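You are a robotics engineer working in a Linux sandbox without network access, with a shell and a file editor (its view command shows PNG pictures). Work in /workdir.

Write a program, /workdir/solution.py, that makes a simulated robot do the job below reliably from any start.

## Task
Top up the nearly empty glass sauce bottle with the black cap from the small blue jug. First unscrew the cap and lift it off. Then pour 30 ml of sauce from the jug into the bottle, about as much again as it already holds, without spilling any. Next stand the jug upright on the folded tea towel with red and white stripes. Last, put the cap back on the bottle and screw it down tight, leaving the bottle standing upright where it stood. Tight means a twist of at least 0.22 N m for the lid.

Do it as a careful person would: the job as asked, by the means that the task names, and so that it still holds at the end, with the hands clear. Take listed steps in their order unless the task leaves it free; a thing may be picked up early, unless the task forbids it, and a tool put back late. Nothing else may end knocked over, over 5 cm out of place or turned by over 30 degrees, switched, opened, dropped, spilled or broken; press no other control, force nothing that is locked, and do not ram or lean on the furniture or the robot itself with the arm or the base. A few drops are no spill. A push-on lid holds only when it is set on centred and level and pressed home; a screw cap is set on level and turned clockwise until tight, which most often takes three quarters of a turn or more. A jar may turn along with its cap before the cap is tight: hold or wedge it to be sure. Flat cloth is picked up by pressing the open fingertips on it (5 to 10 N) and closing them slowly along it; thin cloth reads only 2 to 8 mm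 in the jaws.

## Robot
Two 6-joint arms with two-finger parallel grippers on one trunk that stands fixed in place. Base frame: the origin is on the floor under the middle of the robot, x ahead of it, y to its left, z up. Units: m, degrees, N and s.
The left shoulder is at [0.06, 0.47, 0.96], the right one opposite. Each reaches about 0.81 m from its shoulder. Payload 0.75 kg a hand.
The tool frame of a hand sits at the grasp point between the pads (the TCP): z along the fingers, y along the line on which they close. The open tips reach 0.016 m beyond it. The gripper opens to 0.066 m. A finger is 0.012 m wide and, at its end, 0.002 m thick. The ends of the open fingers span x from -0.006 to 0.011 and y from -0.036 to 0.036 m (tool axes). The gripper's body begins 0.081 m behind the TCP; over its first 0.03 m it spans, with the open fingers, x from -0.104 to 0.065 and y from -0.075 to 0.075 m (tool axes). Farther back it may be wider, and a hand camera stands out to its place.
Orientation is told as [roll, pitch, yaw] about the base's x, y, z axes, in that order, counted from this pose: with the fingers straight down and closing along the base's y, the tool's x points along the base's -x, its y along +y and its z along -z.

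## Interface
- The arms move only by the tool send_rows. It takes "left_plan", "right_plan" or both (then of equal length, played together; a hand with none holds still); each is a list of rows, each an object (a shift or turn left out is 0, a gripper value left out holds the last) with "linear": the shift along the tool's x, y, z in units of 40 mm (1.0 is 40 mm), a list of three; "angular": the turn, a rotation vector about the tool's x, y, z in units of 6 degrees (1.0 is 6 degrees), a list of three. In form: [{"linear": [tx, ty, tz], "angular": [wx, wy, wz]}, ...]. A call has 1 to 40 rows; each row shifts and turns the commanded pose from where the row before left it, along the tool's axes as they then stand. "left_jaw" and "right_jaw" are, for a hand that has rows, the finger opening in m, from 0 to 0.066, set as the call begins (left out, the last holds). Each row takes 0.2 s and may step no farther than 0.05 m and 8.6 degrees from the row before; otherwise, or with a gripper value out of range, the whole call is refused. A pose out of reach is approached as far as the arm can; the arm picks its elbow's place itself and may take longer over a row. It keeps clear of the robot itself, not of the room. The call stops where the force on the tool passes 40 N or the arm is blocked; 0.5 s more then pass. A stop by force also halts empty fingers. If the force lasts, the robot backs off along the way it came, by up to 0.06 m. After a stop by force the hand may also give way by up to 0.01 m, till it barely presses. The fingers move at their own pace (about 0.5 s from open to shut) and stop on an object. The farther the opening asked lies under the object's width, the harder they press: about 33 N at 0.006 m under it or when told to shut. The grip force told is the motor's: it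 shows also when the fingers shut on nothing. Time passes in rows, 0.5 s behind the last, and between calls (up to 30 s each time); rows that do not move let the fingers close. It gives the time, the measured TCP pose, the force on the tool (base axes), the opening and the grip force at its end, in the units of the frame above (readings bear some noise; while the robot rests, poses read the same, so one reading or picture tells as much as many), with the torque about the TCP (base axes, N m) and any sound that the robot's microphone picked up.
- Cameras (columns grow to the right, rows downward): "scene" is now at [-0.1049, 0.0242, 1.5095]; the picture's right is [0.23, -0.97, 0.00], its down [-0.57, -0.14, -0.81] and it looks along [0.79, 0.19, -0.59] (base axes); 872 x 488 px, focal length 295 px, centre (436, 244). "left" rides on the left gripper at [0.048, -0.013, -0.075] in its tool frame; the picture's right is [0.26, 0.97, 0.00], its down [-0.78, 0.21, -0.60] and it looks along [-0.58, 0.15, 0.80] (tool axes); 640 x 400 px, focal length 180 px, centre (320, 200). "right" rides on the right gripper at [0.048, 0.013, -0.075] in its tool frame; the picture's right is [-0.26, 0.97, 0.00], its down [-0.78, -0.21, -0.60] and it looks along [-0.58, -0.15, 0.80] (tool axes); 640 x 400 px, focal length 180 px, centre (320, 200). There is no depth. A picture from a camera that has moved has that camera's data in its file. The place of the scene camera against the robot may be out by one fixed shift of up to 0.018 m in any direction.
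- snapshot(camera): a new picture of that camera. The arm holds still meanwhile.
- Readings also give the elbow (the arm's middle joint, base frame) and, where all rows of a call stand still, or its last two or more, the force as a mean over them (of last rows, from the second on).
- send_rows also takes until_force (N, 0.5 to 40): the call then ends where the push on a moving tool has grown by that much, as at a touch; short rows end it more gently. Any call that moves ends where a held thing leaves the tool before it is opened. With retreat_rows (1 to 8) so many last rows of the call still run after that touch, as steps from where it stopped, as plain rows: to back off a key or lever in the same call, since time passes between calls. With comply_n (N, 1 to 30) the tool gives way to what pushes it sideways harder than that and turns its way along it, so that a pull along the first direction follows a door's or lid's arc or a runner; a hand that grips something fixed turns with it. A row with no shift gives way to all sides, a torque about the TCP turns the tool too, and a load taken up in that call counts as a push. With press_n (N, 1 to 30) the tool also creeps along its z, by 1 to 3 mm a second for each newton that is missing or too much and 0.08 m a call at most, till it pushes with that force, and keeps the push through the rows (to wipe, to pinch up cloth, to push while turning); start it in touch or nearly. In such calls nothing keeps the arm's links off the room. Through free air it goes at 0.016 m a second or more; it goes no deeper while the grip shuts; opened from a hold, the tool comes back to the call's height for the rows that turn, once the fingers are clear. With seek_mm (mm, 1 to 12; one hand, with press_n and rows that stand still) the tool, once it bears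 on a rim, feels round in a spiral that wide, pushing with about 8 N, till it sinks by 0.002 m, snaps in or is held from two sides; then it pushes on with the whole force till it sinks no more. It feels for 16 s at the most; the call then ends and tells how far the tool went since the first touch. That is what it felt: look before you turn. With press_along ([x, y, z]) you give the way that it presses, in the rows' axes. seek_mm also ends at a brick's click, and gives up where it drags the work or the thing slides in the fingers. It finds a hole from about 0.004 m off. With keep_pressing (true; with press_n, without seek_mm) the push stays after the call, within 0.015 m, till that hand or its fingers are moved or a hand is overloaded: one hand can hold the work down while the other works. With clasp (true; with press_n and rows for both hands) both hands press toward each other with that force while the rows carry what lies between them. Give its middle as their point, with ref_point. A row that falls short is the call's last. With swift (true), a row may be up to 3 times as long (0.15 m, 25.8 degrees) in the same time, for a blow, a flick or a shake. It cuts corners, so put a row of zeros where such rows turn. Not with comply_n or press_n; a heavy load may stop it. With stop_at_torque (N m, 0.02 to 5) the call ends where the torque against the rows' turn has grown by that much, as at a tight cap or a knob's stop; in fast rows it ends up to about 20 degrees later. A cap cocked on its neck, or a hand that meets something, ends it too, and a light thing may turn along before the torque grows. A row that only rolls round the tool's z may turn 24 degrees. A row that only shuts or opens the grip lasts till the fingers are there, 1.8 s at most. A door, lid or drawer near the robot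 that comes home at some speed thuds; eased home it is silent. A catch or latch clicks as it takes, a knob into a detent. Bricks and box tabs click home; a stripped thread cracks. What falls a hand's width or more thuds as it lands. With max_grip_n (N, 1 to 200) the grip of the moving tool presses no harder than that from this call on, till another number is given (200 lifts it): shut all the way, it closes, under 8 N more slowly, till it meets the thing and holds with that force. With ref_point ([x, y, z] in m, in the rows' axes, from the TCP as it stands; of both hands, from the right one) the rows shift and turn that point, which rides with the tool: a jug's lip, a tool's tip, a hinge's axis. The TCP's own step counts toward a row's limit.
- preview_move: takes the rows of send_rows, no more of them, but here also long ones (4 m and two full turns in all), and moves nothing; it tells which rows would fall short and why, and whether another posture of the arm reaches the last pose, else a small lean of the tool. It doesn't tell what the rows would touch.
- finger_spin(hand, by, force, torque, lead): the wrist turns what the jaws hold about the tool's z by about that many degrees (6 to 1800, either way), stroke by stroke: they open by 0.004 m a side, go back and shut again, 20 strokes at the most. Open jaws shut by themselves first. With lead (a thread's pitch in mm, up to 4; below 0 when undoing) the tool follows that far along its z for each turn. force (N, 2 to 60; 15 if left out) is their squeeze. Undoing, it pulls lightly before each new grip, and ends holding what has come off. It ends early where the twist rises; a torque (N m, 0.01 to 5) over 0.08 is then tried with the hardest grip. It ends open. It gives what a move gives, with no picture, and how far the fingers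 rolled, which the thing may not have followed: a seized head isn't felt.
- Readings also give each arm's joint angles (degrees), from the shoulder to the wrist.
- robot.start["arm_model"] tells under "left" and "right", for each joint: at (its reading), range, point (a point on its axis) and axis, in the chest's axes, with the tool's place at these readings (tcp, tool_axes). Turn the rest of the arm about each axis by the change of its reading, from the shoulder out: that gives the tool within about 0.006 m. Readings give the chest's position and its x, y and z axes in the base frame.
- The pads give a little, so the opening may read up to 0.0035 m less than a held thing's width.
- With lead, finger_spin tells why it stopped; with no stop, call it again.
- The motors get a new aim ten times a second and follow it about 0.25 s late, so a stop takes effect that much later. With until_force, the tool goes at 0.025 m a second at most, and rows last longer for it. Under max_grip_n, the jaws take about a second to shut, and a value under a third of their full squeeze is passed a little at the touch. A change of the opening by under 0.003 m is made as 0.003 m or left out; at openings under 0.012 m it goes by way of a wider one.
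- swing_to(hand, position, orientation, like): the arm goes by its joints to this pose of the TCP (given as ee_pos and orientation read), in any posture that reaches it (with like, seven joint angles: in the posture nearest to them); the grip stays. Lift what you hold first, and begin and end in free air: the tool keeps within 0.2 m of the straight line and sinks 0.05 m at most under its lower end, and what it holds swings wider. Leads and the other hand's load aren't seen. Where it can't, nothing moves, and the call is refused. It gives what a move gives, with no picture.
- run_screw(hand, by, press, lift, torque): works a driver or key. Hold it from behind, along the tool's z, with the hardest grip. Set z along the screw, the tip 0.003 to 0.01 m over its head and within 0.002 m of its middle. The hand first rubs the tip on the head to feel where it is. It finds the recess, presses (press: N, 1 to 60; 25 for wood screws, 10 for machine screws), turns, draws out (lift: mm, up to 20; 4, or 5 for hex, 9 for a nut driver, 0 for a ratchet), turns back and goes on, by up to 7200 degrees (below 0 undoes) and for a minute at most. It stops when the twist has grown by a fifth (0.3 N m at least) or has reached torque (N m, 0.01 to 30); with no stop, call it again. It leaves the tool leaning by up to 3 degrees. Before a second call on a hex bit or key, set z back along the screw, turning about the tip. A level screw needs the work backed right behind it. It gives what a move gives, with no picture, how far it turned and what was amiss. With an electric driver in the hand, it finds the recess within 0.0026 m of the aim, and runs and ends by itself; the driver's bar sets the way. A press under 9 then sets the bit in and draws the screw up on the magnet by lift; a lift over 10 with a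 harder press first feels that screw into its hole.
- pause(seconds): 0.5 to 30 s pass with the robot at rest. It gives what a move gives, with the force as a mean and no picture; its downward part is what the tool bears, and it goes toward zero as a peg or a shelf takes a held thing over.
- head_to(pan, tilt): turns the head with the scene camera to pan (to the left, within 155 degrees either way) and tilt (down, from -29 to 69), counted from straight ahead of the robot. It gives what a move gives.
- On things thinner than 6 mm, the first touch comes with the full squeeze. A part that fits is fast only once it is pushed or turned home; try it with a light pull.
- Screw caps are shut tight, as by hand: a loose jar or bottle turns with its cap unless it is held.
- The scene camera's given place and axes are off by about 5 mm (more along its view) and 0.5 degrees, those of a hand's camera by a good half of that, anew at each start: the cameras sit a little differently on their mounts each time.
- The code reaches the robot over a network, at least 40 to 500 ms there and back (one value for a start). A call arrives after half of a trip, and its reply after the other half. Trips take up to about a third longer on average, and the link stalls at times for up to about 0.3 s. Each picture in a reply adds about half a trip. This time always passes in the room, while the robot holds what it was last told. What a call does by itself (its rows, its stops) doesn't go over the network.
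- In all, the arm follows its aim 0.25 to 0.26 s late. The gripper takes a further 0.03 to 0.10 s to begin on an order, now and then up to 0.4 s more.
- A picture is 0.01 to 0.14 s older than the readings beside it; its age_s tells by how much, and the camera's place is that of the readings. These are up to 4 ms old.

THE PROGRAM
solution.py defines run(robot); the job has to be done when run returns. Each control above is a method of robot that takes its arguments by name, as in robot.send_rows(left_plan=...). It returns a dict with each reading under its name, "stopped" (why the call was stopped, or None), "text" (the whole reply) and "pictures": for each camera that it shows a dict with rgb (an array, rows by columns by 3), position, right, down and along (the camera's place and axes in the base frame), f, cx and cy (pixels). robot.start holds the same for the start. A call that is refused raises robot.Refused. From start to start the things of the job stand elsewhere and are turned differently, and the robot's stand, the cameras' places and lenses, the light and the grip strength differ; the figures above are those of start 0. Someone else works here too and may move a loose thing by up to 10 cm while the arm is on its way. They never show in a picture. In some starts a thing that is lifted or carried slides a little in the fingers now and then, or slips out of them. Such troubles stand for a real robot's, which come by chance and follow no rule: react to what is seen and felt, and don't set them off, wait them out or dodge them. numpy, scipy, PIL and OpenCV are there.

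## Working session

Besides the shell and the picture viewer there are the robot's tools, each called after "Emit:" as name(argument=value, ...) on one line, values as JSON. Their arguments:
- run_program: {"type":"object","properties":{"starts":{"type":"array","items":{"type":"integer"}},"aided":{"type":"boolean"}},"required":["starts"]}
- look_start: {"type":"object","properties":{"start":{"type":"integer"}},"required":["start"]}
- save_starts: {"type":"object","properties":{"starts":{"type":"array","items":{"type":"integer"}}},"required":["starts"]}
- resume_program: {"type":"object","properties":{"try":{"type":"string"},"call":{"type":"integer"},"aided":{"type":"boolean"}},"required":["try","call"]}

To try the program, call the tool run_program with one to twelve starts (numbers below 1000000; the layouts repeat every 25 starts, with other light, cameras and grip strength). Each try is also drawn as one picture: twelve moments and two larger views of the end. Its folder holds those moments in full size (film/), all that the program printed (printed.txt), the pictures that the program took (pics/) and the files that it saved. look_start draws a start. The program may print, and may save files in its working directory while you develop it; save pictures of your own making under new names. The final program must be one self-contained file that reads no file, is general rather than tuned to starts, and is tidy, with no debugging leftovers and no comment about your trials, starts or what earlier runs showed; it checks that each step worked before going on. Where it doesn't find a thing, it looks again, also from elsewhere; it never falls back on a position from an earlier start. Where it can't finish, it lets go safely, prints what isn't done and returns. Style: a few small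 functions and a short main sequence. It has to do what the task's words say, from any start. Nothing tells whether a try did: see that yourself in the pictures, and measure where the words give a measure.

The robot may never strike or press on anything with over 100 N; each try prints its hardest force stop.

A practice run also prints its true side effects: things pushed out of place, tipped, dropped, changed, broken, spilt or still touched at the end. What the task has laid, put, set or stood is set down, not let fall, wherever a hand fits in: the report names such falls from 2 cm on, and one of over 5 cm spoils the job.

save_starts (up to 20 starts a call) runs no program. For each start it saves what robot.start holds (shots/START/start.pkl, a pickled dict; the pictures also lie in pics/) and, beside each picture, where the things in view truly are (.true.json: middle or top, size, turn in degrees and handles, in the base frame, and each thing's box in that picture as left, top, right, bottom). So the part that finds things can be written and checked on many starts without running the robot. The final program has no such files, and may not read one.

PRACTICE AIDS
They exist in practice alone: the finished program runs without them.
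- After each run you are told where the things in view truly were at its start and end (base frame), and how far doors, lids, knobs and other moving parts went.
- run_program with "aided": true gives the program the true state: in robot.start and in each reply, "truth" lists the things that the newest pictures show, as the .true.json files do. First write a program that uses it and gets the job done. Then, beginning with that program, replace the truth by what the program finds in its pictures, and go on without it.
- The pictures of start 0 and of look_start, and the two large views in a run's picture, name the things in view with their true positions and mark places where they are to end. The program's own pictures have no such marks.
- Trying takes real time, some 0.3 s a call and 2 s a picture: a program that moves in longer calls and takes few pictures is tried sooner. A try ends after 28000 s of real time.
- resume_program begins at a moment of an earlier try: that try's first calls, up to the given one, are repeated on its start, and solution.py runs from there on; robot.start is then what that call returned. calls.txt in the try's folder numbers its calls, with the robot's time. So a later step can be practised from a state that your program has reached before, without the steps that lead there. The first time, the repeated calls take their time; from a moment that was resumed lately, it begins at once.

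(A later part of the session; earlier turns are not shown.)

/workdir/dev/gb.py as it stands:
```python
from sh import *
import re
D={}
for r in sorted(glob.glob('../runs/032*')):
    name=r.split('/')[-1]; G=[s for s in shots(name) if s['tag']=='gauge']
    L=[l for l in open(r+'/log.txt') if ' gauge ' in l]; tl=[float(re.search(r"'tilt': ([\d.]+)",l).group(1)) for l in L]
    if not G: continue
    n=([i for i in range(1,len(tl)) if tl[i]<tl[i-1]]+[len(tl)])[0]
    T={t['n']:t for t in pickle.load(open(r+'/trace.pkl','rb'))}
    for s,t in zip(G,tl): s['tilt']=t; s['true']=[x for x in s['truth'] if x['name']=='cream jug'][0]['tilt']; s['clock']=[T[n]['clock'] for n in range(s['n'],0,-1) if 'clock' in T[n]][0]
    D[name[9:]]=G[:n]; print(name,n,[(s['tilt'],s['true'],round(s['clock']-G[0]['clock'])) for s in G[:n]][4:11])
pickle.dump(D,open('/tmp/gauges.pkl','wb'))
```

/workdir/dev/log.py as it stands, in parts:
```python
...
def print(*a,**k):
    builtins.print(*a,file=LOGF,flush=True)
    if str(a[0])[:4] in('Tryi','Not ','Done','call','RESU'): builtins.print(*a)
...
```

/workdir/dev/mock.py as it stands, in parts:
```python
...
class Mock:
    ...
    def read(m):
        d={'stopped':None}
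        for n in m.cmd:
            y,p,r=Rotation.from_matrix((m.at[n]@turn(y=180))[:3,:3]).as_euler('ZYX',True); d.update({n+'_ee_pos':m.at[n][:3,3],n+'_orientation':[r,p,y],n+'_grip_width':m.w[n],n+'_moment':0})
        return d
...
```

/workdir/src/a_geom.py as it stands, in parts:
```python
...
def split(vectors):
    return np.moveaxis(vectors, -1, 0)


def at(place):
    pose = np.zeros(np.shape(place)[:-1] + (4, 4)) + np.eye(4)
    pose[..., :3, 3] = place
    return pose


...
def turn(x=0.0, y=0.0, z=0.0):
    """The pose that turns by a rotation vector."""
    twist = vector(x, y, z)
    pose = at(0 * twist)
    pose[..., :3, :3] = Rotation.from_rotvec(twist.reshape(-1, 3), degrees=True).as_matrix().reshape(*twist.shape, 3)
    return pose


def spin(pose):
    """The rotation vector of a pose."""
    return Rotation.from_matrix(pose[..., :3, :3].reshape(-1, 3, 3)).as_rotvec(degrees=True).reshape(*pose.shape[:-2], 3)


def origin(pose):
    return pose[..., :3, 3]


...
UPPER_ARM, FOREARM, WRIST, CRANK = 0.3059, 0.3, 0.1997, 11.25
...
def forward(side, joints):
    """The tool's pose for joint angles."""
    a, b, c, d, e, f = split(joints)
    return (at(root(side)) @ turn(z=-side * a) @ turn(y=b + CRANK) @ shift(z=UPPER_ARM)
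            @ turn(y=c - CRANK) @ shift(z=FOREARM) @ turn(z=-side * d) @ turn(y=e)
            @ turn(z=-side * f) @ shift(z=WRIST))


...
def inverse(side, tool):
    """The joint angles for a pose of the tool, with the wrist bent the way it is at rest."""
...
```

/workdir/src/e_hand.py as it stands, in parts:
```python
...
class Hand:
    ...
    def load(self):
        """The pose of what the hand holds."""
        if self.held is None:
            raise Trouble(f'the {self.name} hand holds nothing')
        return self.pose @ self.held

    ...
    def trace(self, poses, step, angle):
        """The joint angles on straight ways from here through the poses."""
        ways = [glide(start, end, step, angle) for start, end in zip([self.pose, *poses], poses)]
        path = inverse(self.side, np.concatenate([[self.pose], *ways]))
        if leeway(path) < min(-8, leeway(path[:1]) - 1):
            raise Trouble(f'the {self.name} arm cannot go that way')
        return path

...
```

```bash
cd /workdir/dev; cat > k2.py <<'EOF'
import pickle,sys,numpy as np
for _f in ('a_geom',): exec(open(f'/workdir/src/{_f}.py').read())
np.set_printoptions(suppress=True,linewidth=220,precision=2)
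def pose(o,h):
    r,p,y=o[h+'_orientation']; return at(o[h+'_ee_pos'])@turn(z=y)@turn(y=p)@turn(x=r)@turn(y=180)
def jac(side,q):
    P=forward(side,q); J=[]
    for k in range(6):
        Q=forward(side,q+1e-3*np.eye(6)[k]); J.append(np.r_[origin(Q-P)/np.radians(1e-3),spin(Q@inv(P))/1e-3])
    return np.array(J)
def rows(s):
    O=pickle.load(open(f'/tmp/rp_032_start{s}.pkl','rb')); R=[]
    for o in O:
        h=o['hand']; side=1 if h=='left' else -1
        P=pose(o,h); q=inverse(side,P); a=inverse(side,o['aim']); J=jac(side,q)
        tau=J@np.r_[o[h+'_ft_force'],o[h+'_moment']]
        R.append(dict(o,q=q,a=a,tau=tau,J=J,P=P))
    return R
if __name__=='__main__':
  for s in eval(sys.argv[1]):
    R=rows(s)
    for h in('left','right'):
        X=[r for r in R if r['hand']==h and not r['stopped'] and np.abs(r['a']-r['q']).max()<8 and 'lower' not in r['who']]
        out=[]
        for j in (0,1,2,4):
            A=np.array([[(r['a']-r['q'])[j],r['J'][j,2],1] for r in X]); b=np.array([r['tau'][j] for r in X]); c=np.linalg.lstsq(A,b,rcond=None)[0]
            out.append(f'j{j} {c} sd {np.std(A@c-b):.2f}/{np.std(b):.2f}')
        print(s,h,len(X),*out)
EOF
python3 k2.py "[0,34,15,16,21,7,3,6,10,12,39]"
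```

```text
0 left 38 j0 [-2.68e-01  4.93e+10 -2.19e-01] sd 0.59/0.61 j1 [-1.09  1.55  0.6 ] sd 1.08/1.18 j2 [-2.45  0.05  0.49] sd 2.09/2.26 j4 [0.02 5.15 0.46] sd 1.35/1.36
0 right 16 j0 [-0.87  0.    0.25] sd 0.76/0.78 j1 [-1.82  2.79  1.54] sd 1.10/1.29 j2 [-2.66 -8.38 -3.09] sd 1.67/1.82 j4 [  0.92 -18.61  -0.29] sd 0.84/1.13
34 left 41 j0 [-1.94e-01 -1.30e+10  1.94e-01] sd 0.74/0.74 j1 [-2.4   8.85  2.48] sd 0.85/1.20 j2 [ -2.31 -13.89  -5.8 ] sd 1.60/1.79 j4 [-0.63 -1.35 -0.6 ] sd 1.25/1.26
34 right 23 j0 [-2.48e+00  1.43e+10 -3.76e-01] sd 1.13/1.19 j1 [-2.35  8.49  3.33] sd 0.75/1.53 j2 [-3.44 20.63  9.12] sd 1.25/1.69 j4 [ 1.6  -9.87 -0.7 ] sd 1.08/1.11
15 left 42 j0 [-1.13e-01 -3.53e+10 -2.40e-02] sd 0.80/0.81 j1 [-0.95  0.42 -0.12] sd 1.23/1.33 j2 [-2.11  8.74  4.26] sd 2.15/2.40 j4 [0.55 0.98 0.18] sd 1.55/1.56
15 right 23 j0 [-0.52  0.   -0.36] sd 0.99/0.99 j1 [-1.97  4.33  1.19] sd 0.70/1.27 j2 [-3.36 -3.07 -0.73] sd 1.42/1.63 j4 [-0.24 -2.07 -0.2 ] sd 1.04/1.05
16 left 63 j0 [ 5.35e-02 -1.12e+10  6.68e-02] sd 1.15/1.15 j1 [-1.18  2.71  1.23] sd 1.25/1.38 j2 [-2.65  2.94  1.15] sd 2.26/2.40 j4 [-0.09 -2.55 -0.5 ] sd 1.69/1.69
16 right 27 j0 [-3.49e-01  2.30e+11  5.55e-02] sd 1.07/1.28 j1 [-0.94  4.81  2.5 ] sd 0.85/0.95 j2 [-0.68 -1.56 -0.37] sd 1.70/1.72 j4 [-0.55 -1.69 -0.06] sd 1.42/1.43
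21 left 39 j0 [-5.71e-01  8.03e+09 -1.67e-01] sd 0.55/0.58 j1 [-0.48 -3.65 -1.51] sd 1.31/1.41 j2 [-3.69 -9.87 -5.27] sd 2.39/2.79 j4 [ 0.1   0.26 -0.25] sd 1.72/1.72
21 right 22 j0 [-9.67e-01 -2.25e+10  1.83e-01] sd 0.87/0.90 j1 [-2.13  6.6   2.42] sd 0.92/1.47 j2 [-3.32 12.87  5.86] sd 1.44/1.77 j4 [1.28 3.54 0.34] sd 0.84/1.02
7 left 62 j0 [-2.65e-01 -3.49e+09 -2.26e-02] sd 0.96/0.96 j1 [-1.62  2.62  0.56] sd 0.97/1.23 j2 [-1.73 -2.95 -1.42] sd 2.21/2.26 j4 [ 0.02 -2.96 -0.39] sd 1.54/1.55
7 right 108 j0 [ 5.67e-01 -7.95e+10  2.97e-01] sd 1.04/1.08 j1 [-1.56  5.36  2.33] sd 0.80/0.96 j2 [-3.53 12.78  6.08] sd 1.58/1.80 j4 [ 0.42 -2.72  0.15] sd 1.10/1.11
3 left 58 j0 [-3.92e-01 -4.95e+10  1.18e-01] sd 1.17/1.21 j1 [-0.98  1.68  0.67] sd 0.91/1.01 j2 [-1.32 -7.02 -2.41] sd 2.15/2.22 j4 [-0.41 -7.98 -0.58] sd 1.48/1.59
3 right 104 j0 [-6.00e-01  8.95e+09 -1.75e-01] sd 0.87/0.88 j1 [-2.25  7.92  2.96] sd 0.76/0.96 j2 [-3.77  1.67  0.44] sd 1.37/1.63 j4 [ 0.99 -4.76 -0.19] sd 0.88/0.91
6 left 44 j0 [6.25e-02 2.25e+10 6.40e-02] sd 0.50/0.51 j1 [-1.84  2.74  0.59] sd 0.88/1.06 j2 [-2.57  4.55  1.99] sd 1.76/1.89 j4 [ 0.14 -4.87 -0.21] sd 1.05/1.07
6 right 68 j0 [-3.20e-02  7.52e+09 -1.54e-01] sd 0.95/0.95 j1 [-2.6   6.79  2.04] sd 0.95/1.72 j2 [-3.42 -2.69 -0.47] sd 1.58/1.82 j4 [-0.99  0.27 -0.11] sd 1.06/1.07
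10 left 65 j0 [-4.41e-02 -1.71e+10  2.78e-02] sd 0.75/0.75 j1 [-0.71  0.93  1.15] sd 1.36/1.44 j2 [-1.12 -1.71 -0.14] sd 2.54/2.57 j4 [-0.08 -2.82 -0.1 ] sd 1.70/1.71
10 right 75 j0 [-2.10e-01 -6.45e+09  5.86e-02] sd 0.75/0.76 j1 [-1.64  2.    0.34] sd 0.60/0.82 j2 [-1.1   1.59  0.63] sd 0.98/1.09 j4 [-0.55  0.68 -0.2 ] sd 0.64/0.66
12 left 58 j0 [-7.18e-02 -2.64e+10  1.85e-01] sd 1.01/1.02 j1 [-0.94  1.6   0.44] sd 1.05/1.12 j2 [-0.74  2.35  1.11] sd 2.11/2.14 j4 [ 0.28 -6.97 -0.35] sd 1.44/1.48
12 right 135 j0 [-8.92e-02  1.18e+10 -6.35e-02] sd 1.18/1.18 j1 [-1.63  4.72  2.58] sd 0.75/0.96 j2 [-4.45  0.03  0.29] sd 1.42/1.67 j4 [ 0.29 -1.43  0.1 ] sd 1.16/1.16
39 left 70 j0 [-6.45e-02 -5.49e+09  2.27e-02] sd 1.14/1.14 j1 [-0.79  0.87  0.82] sd 1.47/1.59 j2 [ 0.27 -5.14 -1.43] sd 2.81/2.82 j4 [-1.76 -4.11 -0.19] sd 1.93/1.99
39 right 79 j0 [ 4.17e-02  2.59e+10 -1.36e-02] sd 0.89/0.90 j1 [-1.94  5.21  1.45] sd 0.55/0.81 j2 [-1.56  1.19  0.41] sd 1.42/1.46 j4 [-0.82 -1.75 -0.11] sd 0.81/0.84
```

```bash
cd /workdir/dev; cat > k3.py <<'EOF'
from k2 import *
for s in eval(sys.argv[1]):
    R=rows(s)
    for h in('left','right'):
      for mode in('wrist','tcp'):
        X=[r for r in R if r['hand']==h and not r['stopped'] and np.abs(r['a']-r['q']).max()<8 and 'lower' not in r['who'] and r['held'] is None]
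        out=[]
        for r in X:
            F=np.array(r[h+'_ft_force']); r['t']=r['J']@np.r_[F,np.cross(-WRIST*r['P'][:3,2],F)*(mode=='wrist')]
        for j in (0,1,2):
            A=np.array([[(r['a']-r['q'])[j],r['J'][j,2]*(j>0),1] for r in X]); b=np.array([r['t'][j] for r in X]); c=np.linalg.lstsq(A,b,rcond=None)[0]
            out.append(f'j{j} {c} sd {np.std(A@c-b):.2f}/{np.std(b):.2f}')
        print(s,h,mode,len(X),*out)
EOF
python3 k3.py "[34,7,12]"; grep -n "" ../runs/032_start34/calls.txt | sed -n 116,124p | cut -c1-400
```

```text
34 left wrist 28 j0 [-0.27  0.   -0.06] sd 0.38/0.39 j1 [-1.61  6.3   1.95] sd 0.62/0.69 j2 [-0.91  0.85  0.28] sd 0.70/0.78
34 left tcp 28 j0 [-0.12  0.    0.07] sd 0.73/0.73 j1 [-0.15  2.14  1.13] sd 0.65/0.67 j2 [-1.75 -1.86 -0.94] sd 1.49/1.60
34 right wrist 15 j0 [-0.86  0.   -0.17] sd 0.44/0.46 j1 [-3.12  7.5   1.82] sd 0.68/0.85 j2 [-1.78 13.92  6.2 ] sd 0.71/0.85
34 right tcp 15 j0 [-1.38  0.   -0.31] sd 1.25/1.27 j1 [0.82 3.99 3.35] sd 0.77/0.88 j2 [-3.47 32.57 14.46] sd 1.44/1.73
7 left wrist 23 j0 [-0.43  0.   -0.16] sd 0.33/0.35 j1 [-1.74  8.77  2.98] sd 0.80/0.94 j2 [-0.64  2.31  0.83] sd 0.88/0.89
7 left tcp 23 j0 [-1.18  0.   -0.51] sd 1.27/1.32 j1 [0.02 0.08 0.32] sd 0.93/0.93 j2 [-2.14 10.34  3.31] sd 2.06/2.10
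7 right wrist 13 j0 [-0.27  0.    0.17] sd 0.31/0.31 j1 [-1.75  5.77  2.  ] sd 0.74/0.89 j2 [-1.88  2.44  0.66] sd 0.75/0.81
7 right tcp 13 j0 [-1.1   0.    0.45] sd 0.66/0.68 j1 [-1.07  4.37  1.86] sd 0.86/0.91 j2 [ -3.86 -17.45  -8.67] sd 1.38/1.49
12 left wrist 28 j0 [0.19 0.   0.18] sd 0.34/0.35 j1 [-1.45  2.8   0.2 ] sd 0.62/0.69 j2 [-0.63  0.01  0.08] sd 0.99/1.01
12 left tcp 28 j0 [0.33 0.   0.4 ] sd 0.97/0.98 j1 [ 0.27 -1.59 -0.11] sd 1.16/1.16 j2 [-1.58  2.8   1.  ] sd 2.29/2.34
12 right wrist 10 j0 [-0.87  0.   -0.14] sd 0.32/0.35 j1 [-0.07  5.75  3.06] sd 0.48/0.59 j2 [-0.86 11.41  5.28] sd 0.51/0.55
12 right tcp 10 j0 [-2.09  0.   -0.44] sd 0.65/0.73 j1 [-1.47  2.84  0.71] sd 0.57/0.62 j2 [-1.32 19.75  9.08] sd 0.86/0.92
116:116 373.5 s send_rows
117:117 375.4 s send_rows
118:118 377.2 s send_rows
119:119 380.9 s send_rows
120:120 381.2 s snapshot
121:121 385.6 s send_rows
122:122 387.6 s send_rows
123:123 389.6 s send_rows
124:124 391.5 s send_rows
```

```bash
cd /workdir/dev; cat > k4.py <<'EOF'
from k2 import *
np.set_printoptions(precision=1)
for s in eval(sys.argv[1]):
    R=rows(s)
    for p,r in zip(R,R[1:]):
        if any(k in r['who'] for k in sys.argv[2].split(',')) and r['held'] and not r['stopped']:
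            h=r['hand']; F=np.array(r[h+'_ft_force']); t=r['J']@np.r_[F,np.cross(-WRIST*r['P'][:3,2],F)]
            print(s,r['n'],r['who'].split('/')[-4].ljust(9),h[0],r['held'].ljust(7),'q',r['q'][1:3],'dq',(r['q']-p['q'])[1:3],'aim-q',(r['a']-r['q'])[[1,2,4]],'tau',t[1:3],'F',round(norm(F)),'dz',round((r['P']-p['P'])[2,3]*1000))
EOF
python3 k4.py "[0,34,15,16,21,7,3,6,10,12,39]" lift_off | sort -k5,5 -s
```

```text
0 12 lift_off  l bottle  q [15.6 77.5] dq [-4.2  0.2] aim-q [-1.9  0.2 -0.7] tau [3.  1.6] F 6 dz 30
34 12 lift_off  l bottle  q [26.  67.4] dq [-3.3  0.2] aim-q [-2.1  0.2 -0.2] tau [ 3.5 -1. ] F 20 dz 26
15 10 lift_off  l bottle  q [15.5 82.2] dq [-3.5 -0.2] aim-q [-1.9 -0.1 -0.4] tau [3.3 1.1] F 7 dz 26
16 13 lift_off  l bottle  q [40.8 45.1] dq [-3.1 -0.4] aim-q [-2.5  0.3 -0.4] tau [ 3.9 -0.3] F 27 dz 30
21 10 lift_off  l bottle  q [21.3 71. ] dq [-3.4 -0.3] aim-q [-1.7  0.1 -0.6] tau [2. 3.] F 14 dz 27
7 10 lift_off  l bottle  q [29.8 61.4] dq [-2.8  0.2] aim-q [-2.1 -0.4 -0.2] tau [3.1 2.9] F 12 dz 21
3 13 lift_off  l bottle  q [26.  65.2] dq [-3.7  0. ] aim-q [-2.  -0.1 -0.4] tau [ 3.4 -0.3] F 16 dz 30
6 11 lift_off  l bottle  q [12.4 86.5] dq [-4.  -0.1] aim-q [-1.6 -0.3 -0.3] tau [2.8 0.7] F 7 dz 29
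10 9 lift_off  l bottle  q [19.6 85.2] dq [-3.7 -0. ] aim-q [-1.6 -0.4 -0.2] tau [3.4 1.6] F 7 dz 28
12 12 lift_off  l bottle  q [19.4 76.9] dq [-4.   0.3] aim-q [-1.8 -0.1 -0.1] tau [ 3.1 -0.1] F 12 dz 29
39 10 lift_off  l bottle  q [28.1 69.5] dq [-2.8 -0.2] aim-q [-2.2  0.  -0.1] tau [3.6 0.8] F 10 dz 24
0 38 lift_off  l collar  q [13.  89.4] dq [-3.5 -0. ] aim-q [-2.  -0.1 -0.5] tau [3.3 1.6] F 7 dz 23
34 41 lift_off  l collar  q [22.2 80.3] dq [-3.3  0.2] aim-q [-2.3 -0.1 -0.2] tau [4.9 2.1] F 10 dz 21
15 40 lift_off  l collar  q [24.3 71.4] dq [-3.2  0. ] aim-q [-2.9  0.5 -0.9] tau [5.  0.4] F 17 dz 24
16 68 lift_off  l collar  q [27.4 67. ] dq [-3.1  0.3] aim-q [-1.7  0.   0.2] tau [4.7 1.3] F 11 dz 25
21 39 lift_off  l collar  q [ 5.8 98.8] dq [-4.3  0.2] aim-q [-1.5 -0.6  0. ] tau [ 3.4 -0.9] F 15 dz 26
7 38 lift_off  l collar  q [32.5 63.7] dq [-2.3 -0.1] aim-q [-2.7 -0.1 -0.2] tau [5.8 2.2] F 12 dz 19
3 42 lift_off  l collar  q [11.7 90. ] dq [-4.2 -0.2] aim-q [-1.8 -0.3  0. ] tau [4.  0.5] F 11 dz 31
6 38 lift_off  l collar  q [ -5.2 114.1] dq [-5.5  0.2] aim-q [-1.4 -0.3 -0.3] tau [ 2.1 -1. ] F 10 dz 29
10 37 lift_off  l collar  q [35.4 62. ] dq [-2.   0.1] aim-q [-2.6 -0.3 -0.4] tau [6.  0.4] F 23 dz 12
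10 54 lift_off  l collar  q [30.2 71.1] dq [-2.3 -0. ] aim-q [-1.8 -0.1 -0.2] tau [5.3 1. ] F 15 dz 14
12 40 lift_off  l collar  q [24.6 72.8] dq [-2.7  0.1] aim-q [-2.5  0.1 -0.5] tau [4.1 1. ] F 10 dz 21
39 37 lift_off  l collar  q [43.3 45. ] dq [-1.4 -0.3] aim-q [-3.4  0.7 -0.6] tau [5.4 1.4] F 17 dz 13
39 54 lift_off  l collar  q [40.7 50. ] dq [-1.9  0.3] aim-q [-1.7 -0.2  0.1] tau [5.4 3.4] F 12 dz 14
34 119 lift_off  r handle  q [44.7 57. ] dq [-1.2  0.2] aim-q [-3.6 -0.2 -0.2] tau [7.6 0.2] F 33 dz 4
15 116 lift_off  r handle  q [44.5 55.8] dq [-1.3 -0.1] aim-q [-3.6  0.3 -0.5] tau [6.2 0.6] F 24 dz 7
21 115 lift_off  r handle  q [49.4 46.8] dq [-1.3 -0.1] aim-q [-3.3 -0.1 -0.3] tau [5.7 2.2] F 12 dz 6
7 113 lift_off  r handle  q [34.3 73. ] dq [-2.7  0.1] aim-q [-3.1 -0.3 -0.4] tau [4.6 1. ] F 12 dz 19
3 114 lift_off  r handle  q [30.6 78.1] dq [-2.8 -0.1] aim-q [-2.9 -0.5 -0.3] tau [5.1 1.2] F 13 dz 19
6 104 lift_off  r handle  q [41.3 62.3] dq [-1.8 -0. ] aim-q [-2.9 -0.4  0.1] tau [5.  1.1] F 14 dz 15
6 106 stair     r handle  q [39.8 62.4] dq [-1.5  0.1] aim-q [-2.8 -0.5 -0.1] tau [4.8 1.9] F 10 dz 10
6 107 stair     r handle  q [39.7 68.2] dq [-0.1  5.8] aim-q [-0.8 -0.1 -0.5] tau [-0.4 -0.2] F 1 dz -25
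6 108 haul      r handle  q [34.7 69.5] dq [-5.   1.3] aim-q [-2.6 -0.8 -0.1] tau [4.8 2.3] F 9 dz 30
6 109 haul      r handle  q [33.2 68.7] dq [-1.4 -0.8] aim-q [-2.7 -0.5 -0.2] tau [4.3 1.7] F 9 dz 19
6 110 stair     r handle  q [33.1 59.2] dq [-0.2 -9.6] aim-q [-2.3 -1.1  0.2] tau [3.8 2.7] F 10 dz 51
6 111 stair     r handle  q [37.8 59. ] dq [ 4.8 -0.1] aim-q [-1.6 -0.7  0.1] tau [2.  0.6] F 5 dz -42
6 112 lower     r handle  q [39.  57.9] dq [ 1.1 -1.1] aim-q [-2.1  0.1 -0.2] tau [ 2.2 -0.3] F 12 dz -4
6 113 set_down  r handle  q [38.9 57.9] dq [-0.1  0. ] aim-q [-0.9 -0.9 -0.3] tau [-0.4  3.3] F 29 dz 1
6 114 set_down  r handle  q [39.5 57.7] dq [ 0.6 -0.2] aim-q [-1.  -0.6 -0.4] tau [-0.4  3.1] F 28 dz -5
6 115 set_down  r handle  q [39.9 57.8] dq [0.4 0.1] aim-q [-0.9 -0.7 -0.4] tau [-0.4  3.2] F 28 dz -4
6 116 set_down  r handle  q [40.6 57.5] dq [ 0.7 -0.3] aim-q [-1.  -0.5 -0.4] tau [-0.1  2.4] F 21 dz -5
6 117 set_down  r handle  q [41.  57.4] dq [ 0.5 -0.1] aim-q [-1.  -0.4 -0.3] tau [-0.1  1.2] F 11 dz -4
6 118 set_down  r handle  q [41.5 57.6] dq [0.5 0.1] aim-q [-0.9 -0.5 -0.3] tau [-0.4  1.5] F 14 dz -6
6 119 set_down  r handle  q [42.  57.5] dq [ 0.5 -0. ] aim-q [-0.9 -0.4 -0.2] tau [-0.9  0.9] F 11 dz -4
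6 120 set_down  r handle  q [42.7 57.3] dq [ 0.7 -0.2] aim-q [-1.  -0.2 -0.4] tau [-0.1  1.2] F 10 dz -5
6 121 set_down  r handle  q [43.2 57.6] dq [0.5 0.3] aim-q [-1.  -0.5 -0.4] tau [-0.3  2.2] F 20 dz -6
6 122 set_down  r handle  q [43.6 57.4] dq [ 0.5 -0.1] aim-q [-0.9 -0.4 -0.4] tau [-0.9  1.6] F 17 dz -3
6 123 set_down  r handle  q [43.8 57.4] dq [0.2 0. ] aim-q [-0.6 -0.4 -0.2] tau [-1.2 -0.5] F 3 dz -1
6 124 set_down  r handle  q [44.1 57.3] dq [ 0.3 -0.1] aim-q [-0.3 -0.3 -0.3] tau [-2.7 -0.1] F 12 dz -1
6 125 relax     r handle  q [44.1 57.4] dq [-0.   0.1] aim-q [-2.4 -0.9 -0. ] tau [4.4 2.4] F 8 dz 0
6 126 let_go    r handle  q [44.1 57. ] dq [ 0.  -0.4] aim-q [-2.4 -0.5 -0.1] tau [3.4 2.7] F 11 dz 3
6 142 lift_off  r handle  q [31.2 80.1] dq [-2.1  0.1] aim-q [-3.   0.  -0.2] tau [5.5 0.8] F 16 dz 13
10 130 lift_off  r handle  q [25.6 87.8] dq [-2.8  0. ] aim-q [-2.4 -0.7  0.4] tau [4.9 0.1] F 16 dz 19
12 107 lift_off  r handle  q [20.9 94.5] dq [-2.9  0.1] aim-q [-2.6 -0.5 -0.4] tau [4.4 1.7] F 10 dz 17
39 129 lift_off  r handle  q [21. 96.] dq [-3.5  0.1] aim-q [-2.5 -0.7  0.2] tau [ 4.5 -0.6] F 17 dz 22
```

```bash
cd /workdir/dev; grep -h "stopped" ../runs/032_start{0,16,21}/log.txt | cut -c1-330 | head -14; cat ../runs/032_start16/printed.txt | head -20; grep -h "stopped" ../runs/032_start{3,6,7,10,12,39,47}/log.txt | grep -v "stop_at\|torque" | cut -c1-300 | head -30
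```

```text
[103] pour/fetch_jug/lift_off/climb/follow/send ['stopped in row 14 (right hand): the force on the tool passed its limit at 40 N (the readings are from after the stop); the commanded pose is now the measured on']
Trying to pour 30 ml into the bottle: the right hand was stopped: stopped in row 14 (right hand): the force on the tool passed its limit at 40 N (the readings are from after the stop); the commanded pose is now the measured one.
[104] pour/fetch_jug/park/hoist/climb/follow/send ['stopped in row 8 (right hand): the force on the tool passed its limit at 40 N (the readings are from after the stop); the commanded pose is now the measured one']
Trying to pour 30 ml into the bottle: the right hand was stopped: stopped in row 8 (right hand): the force on the tool passed its limit at 40 N (the readings are from after the stop); the commanded pose is now the measured one.
[105] pour/fetch_jug/park/hoist/climb/follow/send ['stopped in row 5 (right hand): the force on the tool passed its limit at 40 N (the readings are from after the stop); the commanded pose is now the measured one']
Trying to pour 30 ml into the bottle: the right hand was stopped: stopped in row 5 (right hand): the force on the tool passed its limit at 40 N (the readings are from after the stop); the commanded pose is now the measured one.
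[106] give_up/put_down/hoist/climb/follow/send ['stopped in row 5 (right hand): the force on the tool passed its limit at 40 N (the readings are from after the stop); the commanded pose is now the measured one']
[48] move_jug/lift_off/climb/follow/send ['stopped in row 13 (left hand): the held thing left the tool; the commanded pose is now the measured one']
Trying to stand the jug where the right hand can take its handle: the left hand was stopped: stopped in row 13 (left hand): the held thing left the tool; the commanded pose is now the measured one.
[143] pour/fetch_jug/lift_off/climb/follow/send ['stopped in row 14 (right hand): the force on the tool passed its limit at 40 N (the readings are from after the stop); the commanded pose is now the measured on']
Trying to pour 30 ml into the bottle: the right hand was stopped: stopped in row 14 (right hand): the force on the tool passed its limit at 40 N (the readings are from after the stop); the commanded pose is now the measured one.
[144] pour/fetch_jug/park/hoist/climb/follow/send ['stopped in row 6 (right hand): the force on the tool passed its limit at 40 N (the readings are from after the stop); the commanded pose is now the measured one']
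Trying to pour 30 ml into the bottle: the right hand was stopped: stopped in row 6 (right hand): the force on the tool passed its limit at 40 N (the readings are from after the stop); the commanded pose is now the measured one.
[145] pour/fetch_jug/park/hoist/climb/follow/send ['stopped in row 6 (right hand): the force on the tool passed its limit at 40 N (the readings are from after the stop); the commanded pose is now the measured one']
Trying to stand the jug where the right hand can take its handle: the left hand was stopped: stopped in row 13 (left hand): the held thing left the tool; the commanded pose is now the measured one.
Trying to pour 30 ml into the bottle: the right hand was stopped: stopped in row 14 (right hand): the force on the tool passed its limit at 40 N (the readings are from after the stop); the commanded pose is now the measured one.
Trying to pour 30 ml into the bottle: the right hand was stopped: stopped in row 6 (right hand): the force on the tool passed its limit at 40 N (the readings are from after the stop); the commanded pose is now the measured one.
Trying to pour 30 ml into the bottle: the right hand was stopped: stopped in row 6 (right hand): the force on the tool passed its limit at 40 N (the readings are from after the stop); the commanded pose is now the measured one.
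Not done: pour 30 ml into the bottle; stand the jug on the towel; put the cap back on and screw it tight; stand the bottle where it stood
calls 166 clock 503.1 real 3122 {'snapshot': 282.7, 'send_rows': 2657.3} cpu 138 MB 241 03:40:25
[39] move_jug/hoist/climb/follow/send ['stopped in row 8 (left hand): the held thing left the tool; the commanded pose is now the measured one']
Trying to stand the jug where the right hand can take its handle: the left hand was stopped: stopped in row 8 (left hand): the held thing left the tool; the commanded pose is now the measured one.
[211] pour/travel/swing/follow/send ['heard: thud, thud', 'stopped in row 18 (left hand): the held thing left the tool; the commanded pose is now the measured one']
Trying to pour 30 ml into the bottle: the left hand was stopped: stopped in row 18 (left hand): the held thing left the tool; the commanded pose is now the measured one.
[39] move_jug/hoist/climb/follow/send ['stopped in row 9 (left hand): the held thing left the tool; the commanded pose is now the measured one']
Trying to stand the jug where the right hand can take its handle: the left hand was stopped: stopped in row 9 (left hand): the held thing left the tool; the commanded pose is now the measured one.
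[288] pour/align/align/look/look/move/follow/send ['heard: thud', 'stopped in row 9 (left hand): the held thing left the tool; the commanded pose is now the measured one']
Trying to pour 30 ml into the bottle: the left hand was stopped: stopped in row 9 (left hand): the held thing left the tool; the commanded pose is now the measured one.
[370] give_up/put_down/set_down/lower/climb/follow/send ['heard: thud, thud', 'stopped in row 8 (left hand): the held thing left the tool; the commanded pose is now the measured one']
```

```bash
cd /workdir/dev; cat res.py; cat > k5.py <<'EOF'
import pickle,sys
T=pickle.load(open(f'/workdir/runs/{sys.argv[1]}/trace.pkl','rb'))
for t in T[int(sys.argv[2])-1:int(sys.argv[3])]:
    print(t['n'],t['who'][-30:],t.get('stopped'),t.get('right_joint angles'),t.get('right_ft_force'),t.get('right_grip_width'))
EOF
python3 k5.py 032_start16 141 146; python3 k5.py 032_start34 117 123
```

```text
import sys,glob,pickle,base64
S=pickle.load(open(glob.glob(f'/workdir/runs/{sys.argv[1]}*')[0]+'/states.pkl','rb')); n=sys.argv[2]
open('/workdir/solution.py','a').write(f"RESUME={base64.b64encode(pickle.dumps((n,S[n])))!r}\n"+(f"UNTIL={sys.argv[3]!r}\n" if len(sys.argv)>3 else ''))
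print('resume at call',S[n][0])
141 tch_jug/grasp/move/follow/send None [36.4, 56.6, 0.0, 35.8, 56.3, 63.7, -106.3] [13.4, 9.5, -1.1] 0.0314
142 fetch_jug/grasp/grip/grip/send None [36.3, 56.6, 0.0, 35.6, 56.4, 63.7, -106.4] [0.5, -0.5, 0.2] 0.0094
143 jug/lift_off/climb/follow/send stopped in row 14 (right hand): the force on the tool passed its limit at 40 N (the readings are from after the stop); the commanded pose is now the measured one [36.2, 55.2, 0.0, 36.2, 54.9, 65.5, -103.0] [5.8, 4.1, 1.3] 0.0091
144 g/park/hoist/climb/follow/send stopped in row 6 (right hand): the force on the tool passed its limit at 40 N (the readings are from after the stop); the commanded pose is now the measured one [36.2, 55.0, 0.0, 35.3, 53.8, 67.4, -99.8] [-12.9, -10.9, -1.5] 0.0091
145 g/park/hoist/climb/follow/send stopped in row 6 (right hand): the force on the tool passed its limit at 40 N (the readings are from after the stop); the commanded pose is now the measured one [36.1, 54.8, 0.0, 35.2, 53.4, 68.4, -98.3] [-10.2, -9.0, -1.2] 0.0091
146 t_down/hoist/climb/follow/send stopped in row 6 (right hand): the force on the tool passed its limit at 40 N (the readings are from after the stop); the commanded pose is now the measured one [36.1, 54.4, 0.0, 35.3, 53.1, 69.1, -96.8] [9.4, 6.0, 3.9] 0.0091
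117 tch_jug/grasp/move/follow/send None [39.4, 46.0, 0.0, 56.6, 55.5, 28.8, -36.0] [8.4, 6.3, -0.1] 0.0317
118 fetch_jug/grasp/grip/grip/send None [39.5, 46.0, 0.0, 56.6, 56.0, 28.8, -36.1] [13.6, 9.7, 0.6] 0.0088
119 jug/lift_off/climb/follow/send None [39.5, 44.7, 0.0, 56.9, 51.0, 30.9, -31.3] [25.6, 19.1, -7.4] 0.0086
120 /fetch_jug/lift_off/check/look None None None None
121 g/park/hoist/climb/follow/send stopped in row 7 (right hand): the force on the tool passed its limit at 40 N (the readings are from after the stop); the commanded pose is now the measured one [39.5, 43.6, 0.0, 57.2, 46.8, 33.4, -27.8] [-7.1, -6.0, 1.1] 0.0086
122 g/park/hoist/climb/follow/send stopped in row 6 (right hand): the force on the tool passed its limit at 40 N (the readings are from after the stop); the commanded pose is now the measured one [39.5, 43.4, 0.0, 57.3, 46.0, 34.3, -26.7] [3.8, 1.4, 1.7] 0.0086
123 g/park/hoist/climb/follow/send stopped in row 6 (right hand): the force on the tool passed its limit at 40 N (the readings are from after the stop); the commanded pose is now the measured one [39.5, 42.8, 0.0, 57.4, 43.6, 35.9, -23.8] [4.7, 3.8, 0.3] 0.0086
```

```bash
cd /workdir/dev; export OMP_NUM_THREADS=1 OPENBLAS_NUM_THREADS=1; cat ga.py sh.py; python3 gf.py; python3 gb.py; cat ../runs/032_start12/printed.txt | cut -c1-300
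```

```text
from sh import *
def crop(s,size=(150,300)):
    v=view_of(s); T=s['T']; e=apply(inv(T),origin(v.pose)); az=np.radians(bearing(e))
    # virtual pinhole looking at the bottle's middle, upright
    c=apply(T,[0,0,.085]); z=c-origin(v.pose); d=norm(z); z/=d; x=np.cross(z,[0,0,1]); x/=norm(x); y=np.cross(z,x)
    W,H=size; k=.2/H; uu,vv=np.meshgrid((np.arange(W)-W/2)*k,(np.arange(H)-H/2)*k)
    P=c+uu[...,None]*x+vv[...,None]*y
    im=cv2.remap(s['rgb'],*[(v.project(P)[...,i]-.5).astype(np.float32) for i in(0,1)],cv2.INTER_CUBIC)
    for lv in (24,44):
        p=apply(T,[.022*np.cos(az),.022*np.sin(az),lv/1000])-origin(v.pose); p=p/(p@z)*d; cv2.line(im,(0,int(H/2+p@y/k)),(12,int(H/2+p@y/k)),(0,255,0),1)
    return im
if __name__=='__main__':
    rows=[]
    for r in sys.argv[2:]:
        G=[s for s in shots(r) if s['tag']=='gauge']; rows.append(np.hstack([crop(G[i]) for i in eval(sys.argv[1])]))
    Image.fromarray(np.vstack(rows)).save('/tmp/a.png')
from S import *
import sys
def shots(run):
    f=open(glob.glob(f'/workdir/runs/{run}' if 'start' in run else f'/workdir/runs/{run}*')[0]+'/shots.pkl','rb'); out=[]
    while f.peek(1):
        s=pickle.load(f)
        if isinstance(s,list): return s
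        s['rgb']=cv2.imdecode(s.pop('png'),1); s['clear']=np.unpackbits(s['clear']).reshape(s['rgb'].shape[:2]); out.append(s)
    return out
def view_of(s):
    c=s['cam']; v=View(dict(rgb=s['rgb'],f=s['f'],cx=s['c'][0],cy=s['c'][1],right=c[:3,0],down=c[:3,1],along=c[:3,2],position=c[:3,3])); v.clear=s['clear'].astype(np.float32); return v
if __name__=='__main__':
    S_=shots(sys.argv[1]); idx=eval(sys.argv[2]) if len(sys.argv)>2 else range(len(S_)); cols=int(sys.argv[3]) if len(sys.argv)>3 else 5; pad=int(sys.argv[4]) if len(sys.argv)>4 else 15
    mont([overlay(view_of(S_[i]),[(S_[i]['shape'],S_[i]['T'])],flip=True,size=(1500//cols,1500//cols*3//4),pad=pad) for i in idx],'/tmp/a.png',cols,labels=[f"{i} {S_[i]['tag']} {S_[i]['q']:.2f}" for i in idx])
10 33:24.0 37:24.0 40:24.0 44:24.0 47:27.8 51:39.5 54:41.5 58:51.0 61:60.2 65:69.8 68:69.8 [1.5 0. ] 0.76 35
12 33:24.0 36:24.0 40:24.0 43:24.0 47:28.2 51:28.2 54:42.5 58:57.0 62:68.8 65:69.8 69:69.8 [-1.25  0.5 ] 0.53 41
3 30:24.0 34:24.0 37:24.0 41:24.0 44:24.0 47:24.0 51:30.5 54:38.2 58:46.5 61:55.8 62:62.2 [ 0.  -0.5] 0.36 16
39 33:24.0 37:24.0 40:24.0 43:24.0 46:24.0 50:32.5 54:39.0 57:48.5 60:55.5 64:65.0 67:69.8 [1.  0.5] 0.55 25
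47 34:24.0 37:24.0 41:24.0 44:24.0 47:29.8 51:34.2 55:33.0 58:47.8 61:58.2 65:67.5 68:69.8 [0. 0.] 0.37 37
6 32:24.0 35:24.0 39:24.0 42:24.0 46:24.0 49:28.0 52:38.5 56:44.8 60:52.5 63:61.5 66:69.8 [-1.75 -0.5 ] 0.35 32
7 33:24.0 36:24.0 39:24.0 43:24.0 46:24.0 49:30.2 53:39.8 56:44.5 60:55.2 63:64.2 67:69.8 [ 0.75 -0.25] 0.51 28
032_start10 17 [(44.0, 44, 21), (47.5, 47, 27), (51.0, 51, 31), (54.5, 54, 35), (58.0, 58, 40), (61.5, 61, 45), (65.0, 65, 50)]
032_start12 17 [(44.0, 43, 32), (47.5, 47, 37), (51.0, 51, 47), (54.5, 54, 53), (58.0, 58, 63), (61.5, 62, 74), (65.0, 65, 82)]
032_start3 23 [(44.0, 41, 40), (47.5, 44, 46), (51.0, 47, 51), (54.5, 51, 57), (58.0, 54, 63), (61.5, 58, 70), (63.2, 61, 78)]
032_start39 17 [(44.0, 43, 25), (47.5, 46, 31), (51.0, 50, 38), (54.5, 54, 43), (58.0, 57, 50), (61.5, 60, 55), (65.0, 64, 61)]
032_start47 17 [(44.0, 44, 31), (47.5, 47, 37), (51.0, 51, 42), (54.5, 55, 50), (58.0, 58, 56), (61.5, 61, 61), (65.0, 65, 68)]
032_start6 17 [(44.0, 42, 32), (47.5, 46, 37), (51.0, 49, 41), (54.5, 52, 46), (58.0, 56, 52), (61.5, 60, 56), (65.0, 63, 61)]
032_start7 17 [(44.0, 43, 24), (47.5, 46, 29), (51.0, 49, 34), (54.5, 53, 38), (58.0, 56, 43), (61.5, 60, 48), (65.0, 63, 54)]
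Trying to pour 30 ml into the bottle: the jug gives no more sauce.
Trying to pour 30 ml into the bottle: the jug gives no more sauce.
Trying to pour 30 ml into the bottle: the jug gives no more sauce.
Not done: pour 30 ml into the bottle; stand the jug on the towel; put the cap back on and screw it tight; stand the bottle where it stood
calls 399 clock 1078.2 real 7920 {'snapshot': 542.9, 'send_rows': 6523.9, 'pause': 475.6} cpu 332 MB 241 03:42:35/workdir/dev/gf.py:11: RuntimeWarning: divide by zero encountered in divide
  gain=np.median(old/new,1,keepdims=True)
```

```bash
cd /workdir/dev; export OMP_NUM_THREADS=1 OPENBLAS_NUM_THREADS=1; python3 ga.py "[0,3,4,5,6,7,8,9,10]" 032_start12 032_start47 032_start7 032_start10
```

```text
(no output)
```

View /tmp/a.png

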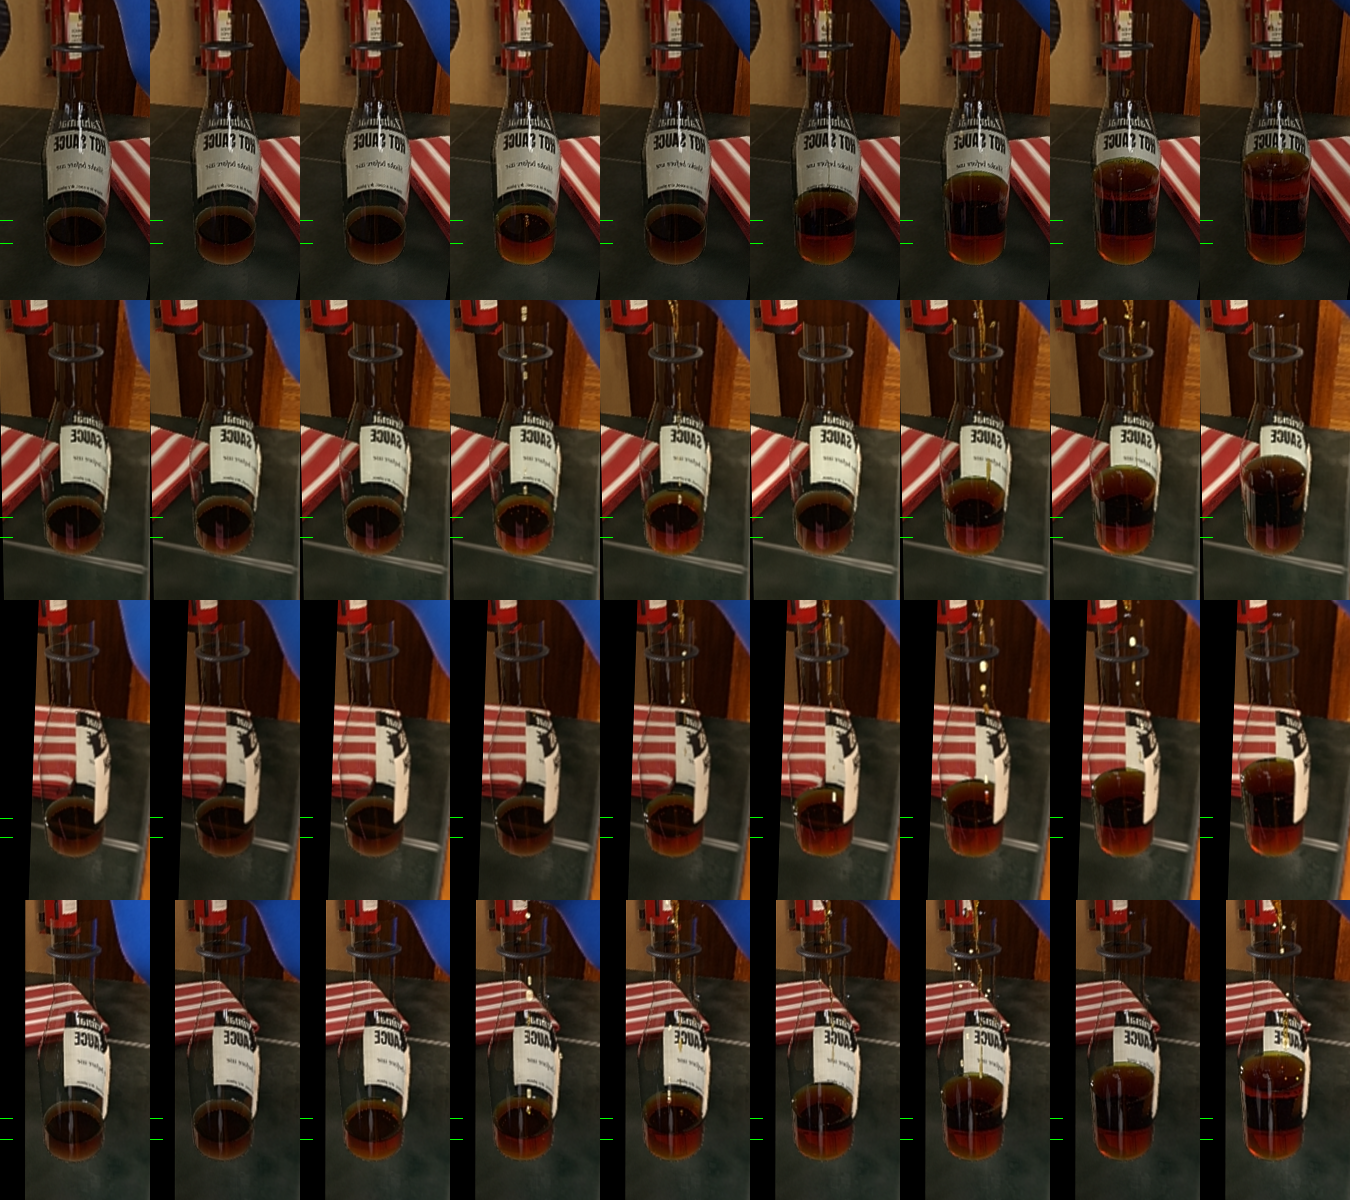

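```bash
cd /workdir/dev; export OMP_NUM_THREADS=1 OPENBLAS_NUM_THREADS=1; grep -h "heard" ../runs/032*/log.txt | sed 's/^\[[0-9]*\] //' | cut -c1-90 | sort | uniq -c | sort -rn | head; cat > k6.py <<'EOF'
from sh import *
D=pickle.load(open('/tmp/gauges.pkl','rb'))
for k in sys.argv[1:]:
    G=D[k]; T=pickle.load(open(f'../runs/032_start{k}/trace.pkl','rb')); tm={int(l.split()[0]):l.split()[2:] for l in open(f'../runs/032_start{k}/times.txt')}
    for t in T[G[3]['n']-1:G[8]['n']]:
        j=[x for x in t.get('truth') or [] if x['name']=='cream jug']
        print(k,t['n'],t['name'],t.get('clock'),tm[t['n']],t.get('right_ee_pos'),t.get('right_orientation'),j and j[0]['tilt'])
EOF
python3 k6.py 12 47
```

```text
      1 pour/travel/swing/follow/send ['heard: thud, thud', 'stopped in row 18 (left hand): the he
      1 pour/align/align/look/look/move/follow/send ['heard: thud', 'stopped in row 9 (left hand):
      1 give_up/put_down/set_down/lower/climb/follow/send ['heard: thud, thud', 'stopped in row 8 
12 140 snapshot None ['2.9', '-438.9'] None None 40
12 141 send_rows 442.6 ['22.6', '3.7'] [0.3498, -0.0455, 1.1435] [28.5, -60.7, 64.7] 43
12 142 pause 443.9 ['7.0', '1.3'] [0.3498, -0.0454, 1.1436] [28.6, -60.7, 64.6] 43
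12 143 snapshot None ['2.2', '-443.9'] None None 43
12 144 send_rows 447.7 ['24.1', '3.8'] [0.3523, -0.0455, 1.1496] [34.3, -59.0, 59.9] 47
12 145 pause 448.9 ['11.5', '1.2'] [0.3523, -0.0454, 1.1495] [34.3, -59.0, 59.8] 47
12 146 snapshot None ['3.1', '-448.9'] None None 47
12 147 send_rows 452.5 ['15.4', '3.6'] [0.3523, -0.0461, 1.1564] [39.9, -57.0, 55.1] 51
12 148 send_rows 454.2 ['7.5', '1.7'] [0.3569, -0.0444, 1.1558] [40.2, -57.1, 54.8] 51
12 149 send_rows 455.9 ['7.7', '1.7'] [0.3544, -0.0434, 1.1504] [40.6, -56.5, 54.5] 51
12 150 send_rows 457.6 ['7.6', '1.7'] [0.3553, -0.0456, 1.1518] [40.4, -56.6, 54.6] 51
12 151 pause 458.8 ['5.0', '1.2'] [0.3551, -0.0456, 1.1521] [40.4, -56.6, 54.6] 51
12 152 snapshot None ['2.6', '-458.8'] None None 51
12 153 send_rows 462.3 ['18.7', '3.5'] [0.357, -0.0482, 1.1663] [44.6, -55.2, 50.8] 54
12 154 send_rows 464.0 ['15.1', '1.7'] [0.3569, -0.0449, 1.1622] [45.1, -54.9, 51.0] 54
12 155 pause 465.2 ['9.4', '1.2'] [0.357, -0.0449, 1.1624] [45.1, -54.9, 51.0] 54
12 156 snapshot None ['2.8', '-465.2'] None None 54
12 157 send_rows 469.1 ['26.5', '3.9'] [0.3601, -0.0453, 1.1707] [49.5, -52.8, 47.4] 58
12 158 send_rows 470.9 ['14.1', '1.8'] [0.3625, -0.0439, 1.1655] [49.7, -52.4, 46.9] 58
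12 159 send_rows 472.5 ['14.1', '1.6'] [0.3615, -0.0446, 1.1657] [49.8, -52.2, 47.1] 58
12 160 send_rows 474.2 ['15.2', '1.7'] [0.3626, -0.0445, 1.1662] [49.7, -52.4, 46.9] 58
12 161 pause 475.4 ['10.0', '1.2'] [0.3626, -0.0445, 1.1661] [49.7, -52.4, 46.9] 58
12 162 snapshot None ['4.1', '-475.4'] None None 58
47 211 snapshot None ['4.3', '-727.6'] None None 41
47 212 send_rows 731.8 ['24.0', '4.2'] [0.2457, -0.1062, 1.1361] [28.6, -65.7, 74.1] 44
47 213 pause 733.3 ['10.1', '1.5'] [0.2457, -0.1062, 1.1366] [28.5, -65.7, 74.2] 44
47 214 snapshot None ['3.7', '-733.3'] None None 44
47 215 send_rows 737.5 ['25.0', '4.2'] [0.2471, -0.1057, 1.143] [34.7, -63.9, 68.7] 47
47 216 pause 739.0 ['10.3', '1.5'] [0.2471, -0.1057, 1.1434] [34.7, -64.0, 68.8] 47
47 217 snapshot None ['5.1', '-739.0'] None None 47
47 218 send_rows 742.8 ['25.3', '3.8'] [0.2506, -0.1043, 1.1492] [41.0, -61.5, 63.0] 51
47 219 pause 744.2 ['12.7', '1.4'] [0.2506, -0.1043, 1.1493] [41.0, -61.6, 63.0] 51
47 220 snapshot None ['5.5', '-744.2'] None None 51
47 221 send_rows 748.5 ['18.6', '4.3'] [0.2544, -0.1037, 1.1555] [46.2, -59.1, 58.7] 54
47 222 send_rows 750.5 ['9.0', '2.0'] [0.2523, -0.1034, 1.1546] [46.5, -59.0, 58.4] 55
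47 223 pause 752.0 ['5.8', '1.5'] [0.2522, -0.1034, 1.1547] [46.5, -59.0, 58.4] 55
47 224 snapshot None ['3.7', '-752.0'] None None 55
47 225 send_rows 756.2 ['21.6', '4.2'] [0.2551, -0.1032, 1.1629] [50.4, -56.7, 54.9] 58
47 226 pause 757.7 ['12.5', '1.5'] [0.2551, -0.1032, 1.1628] [50.5, -56.7, 54.9] 58
47 227 snapshot None ['5.2', '-757.7'] None None 58
```

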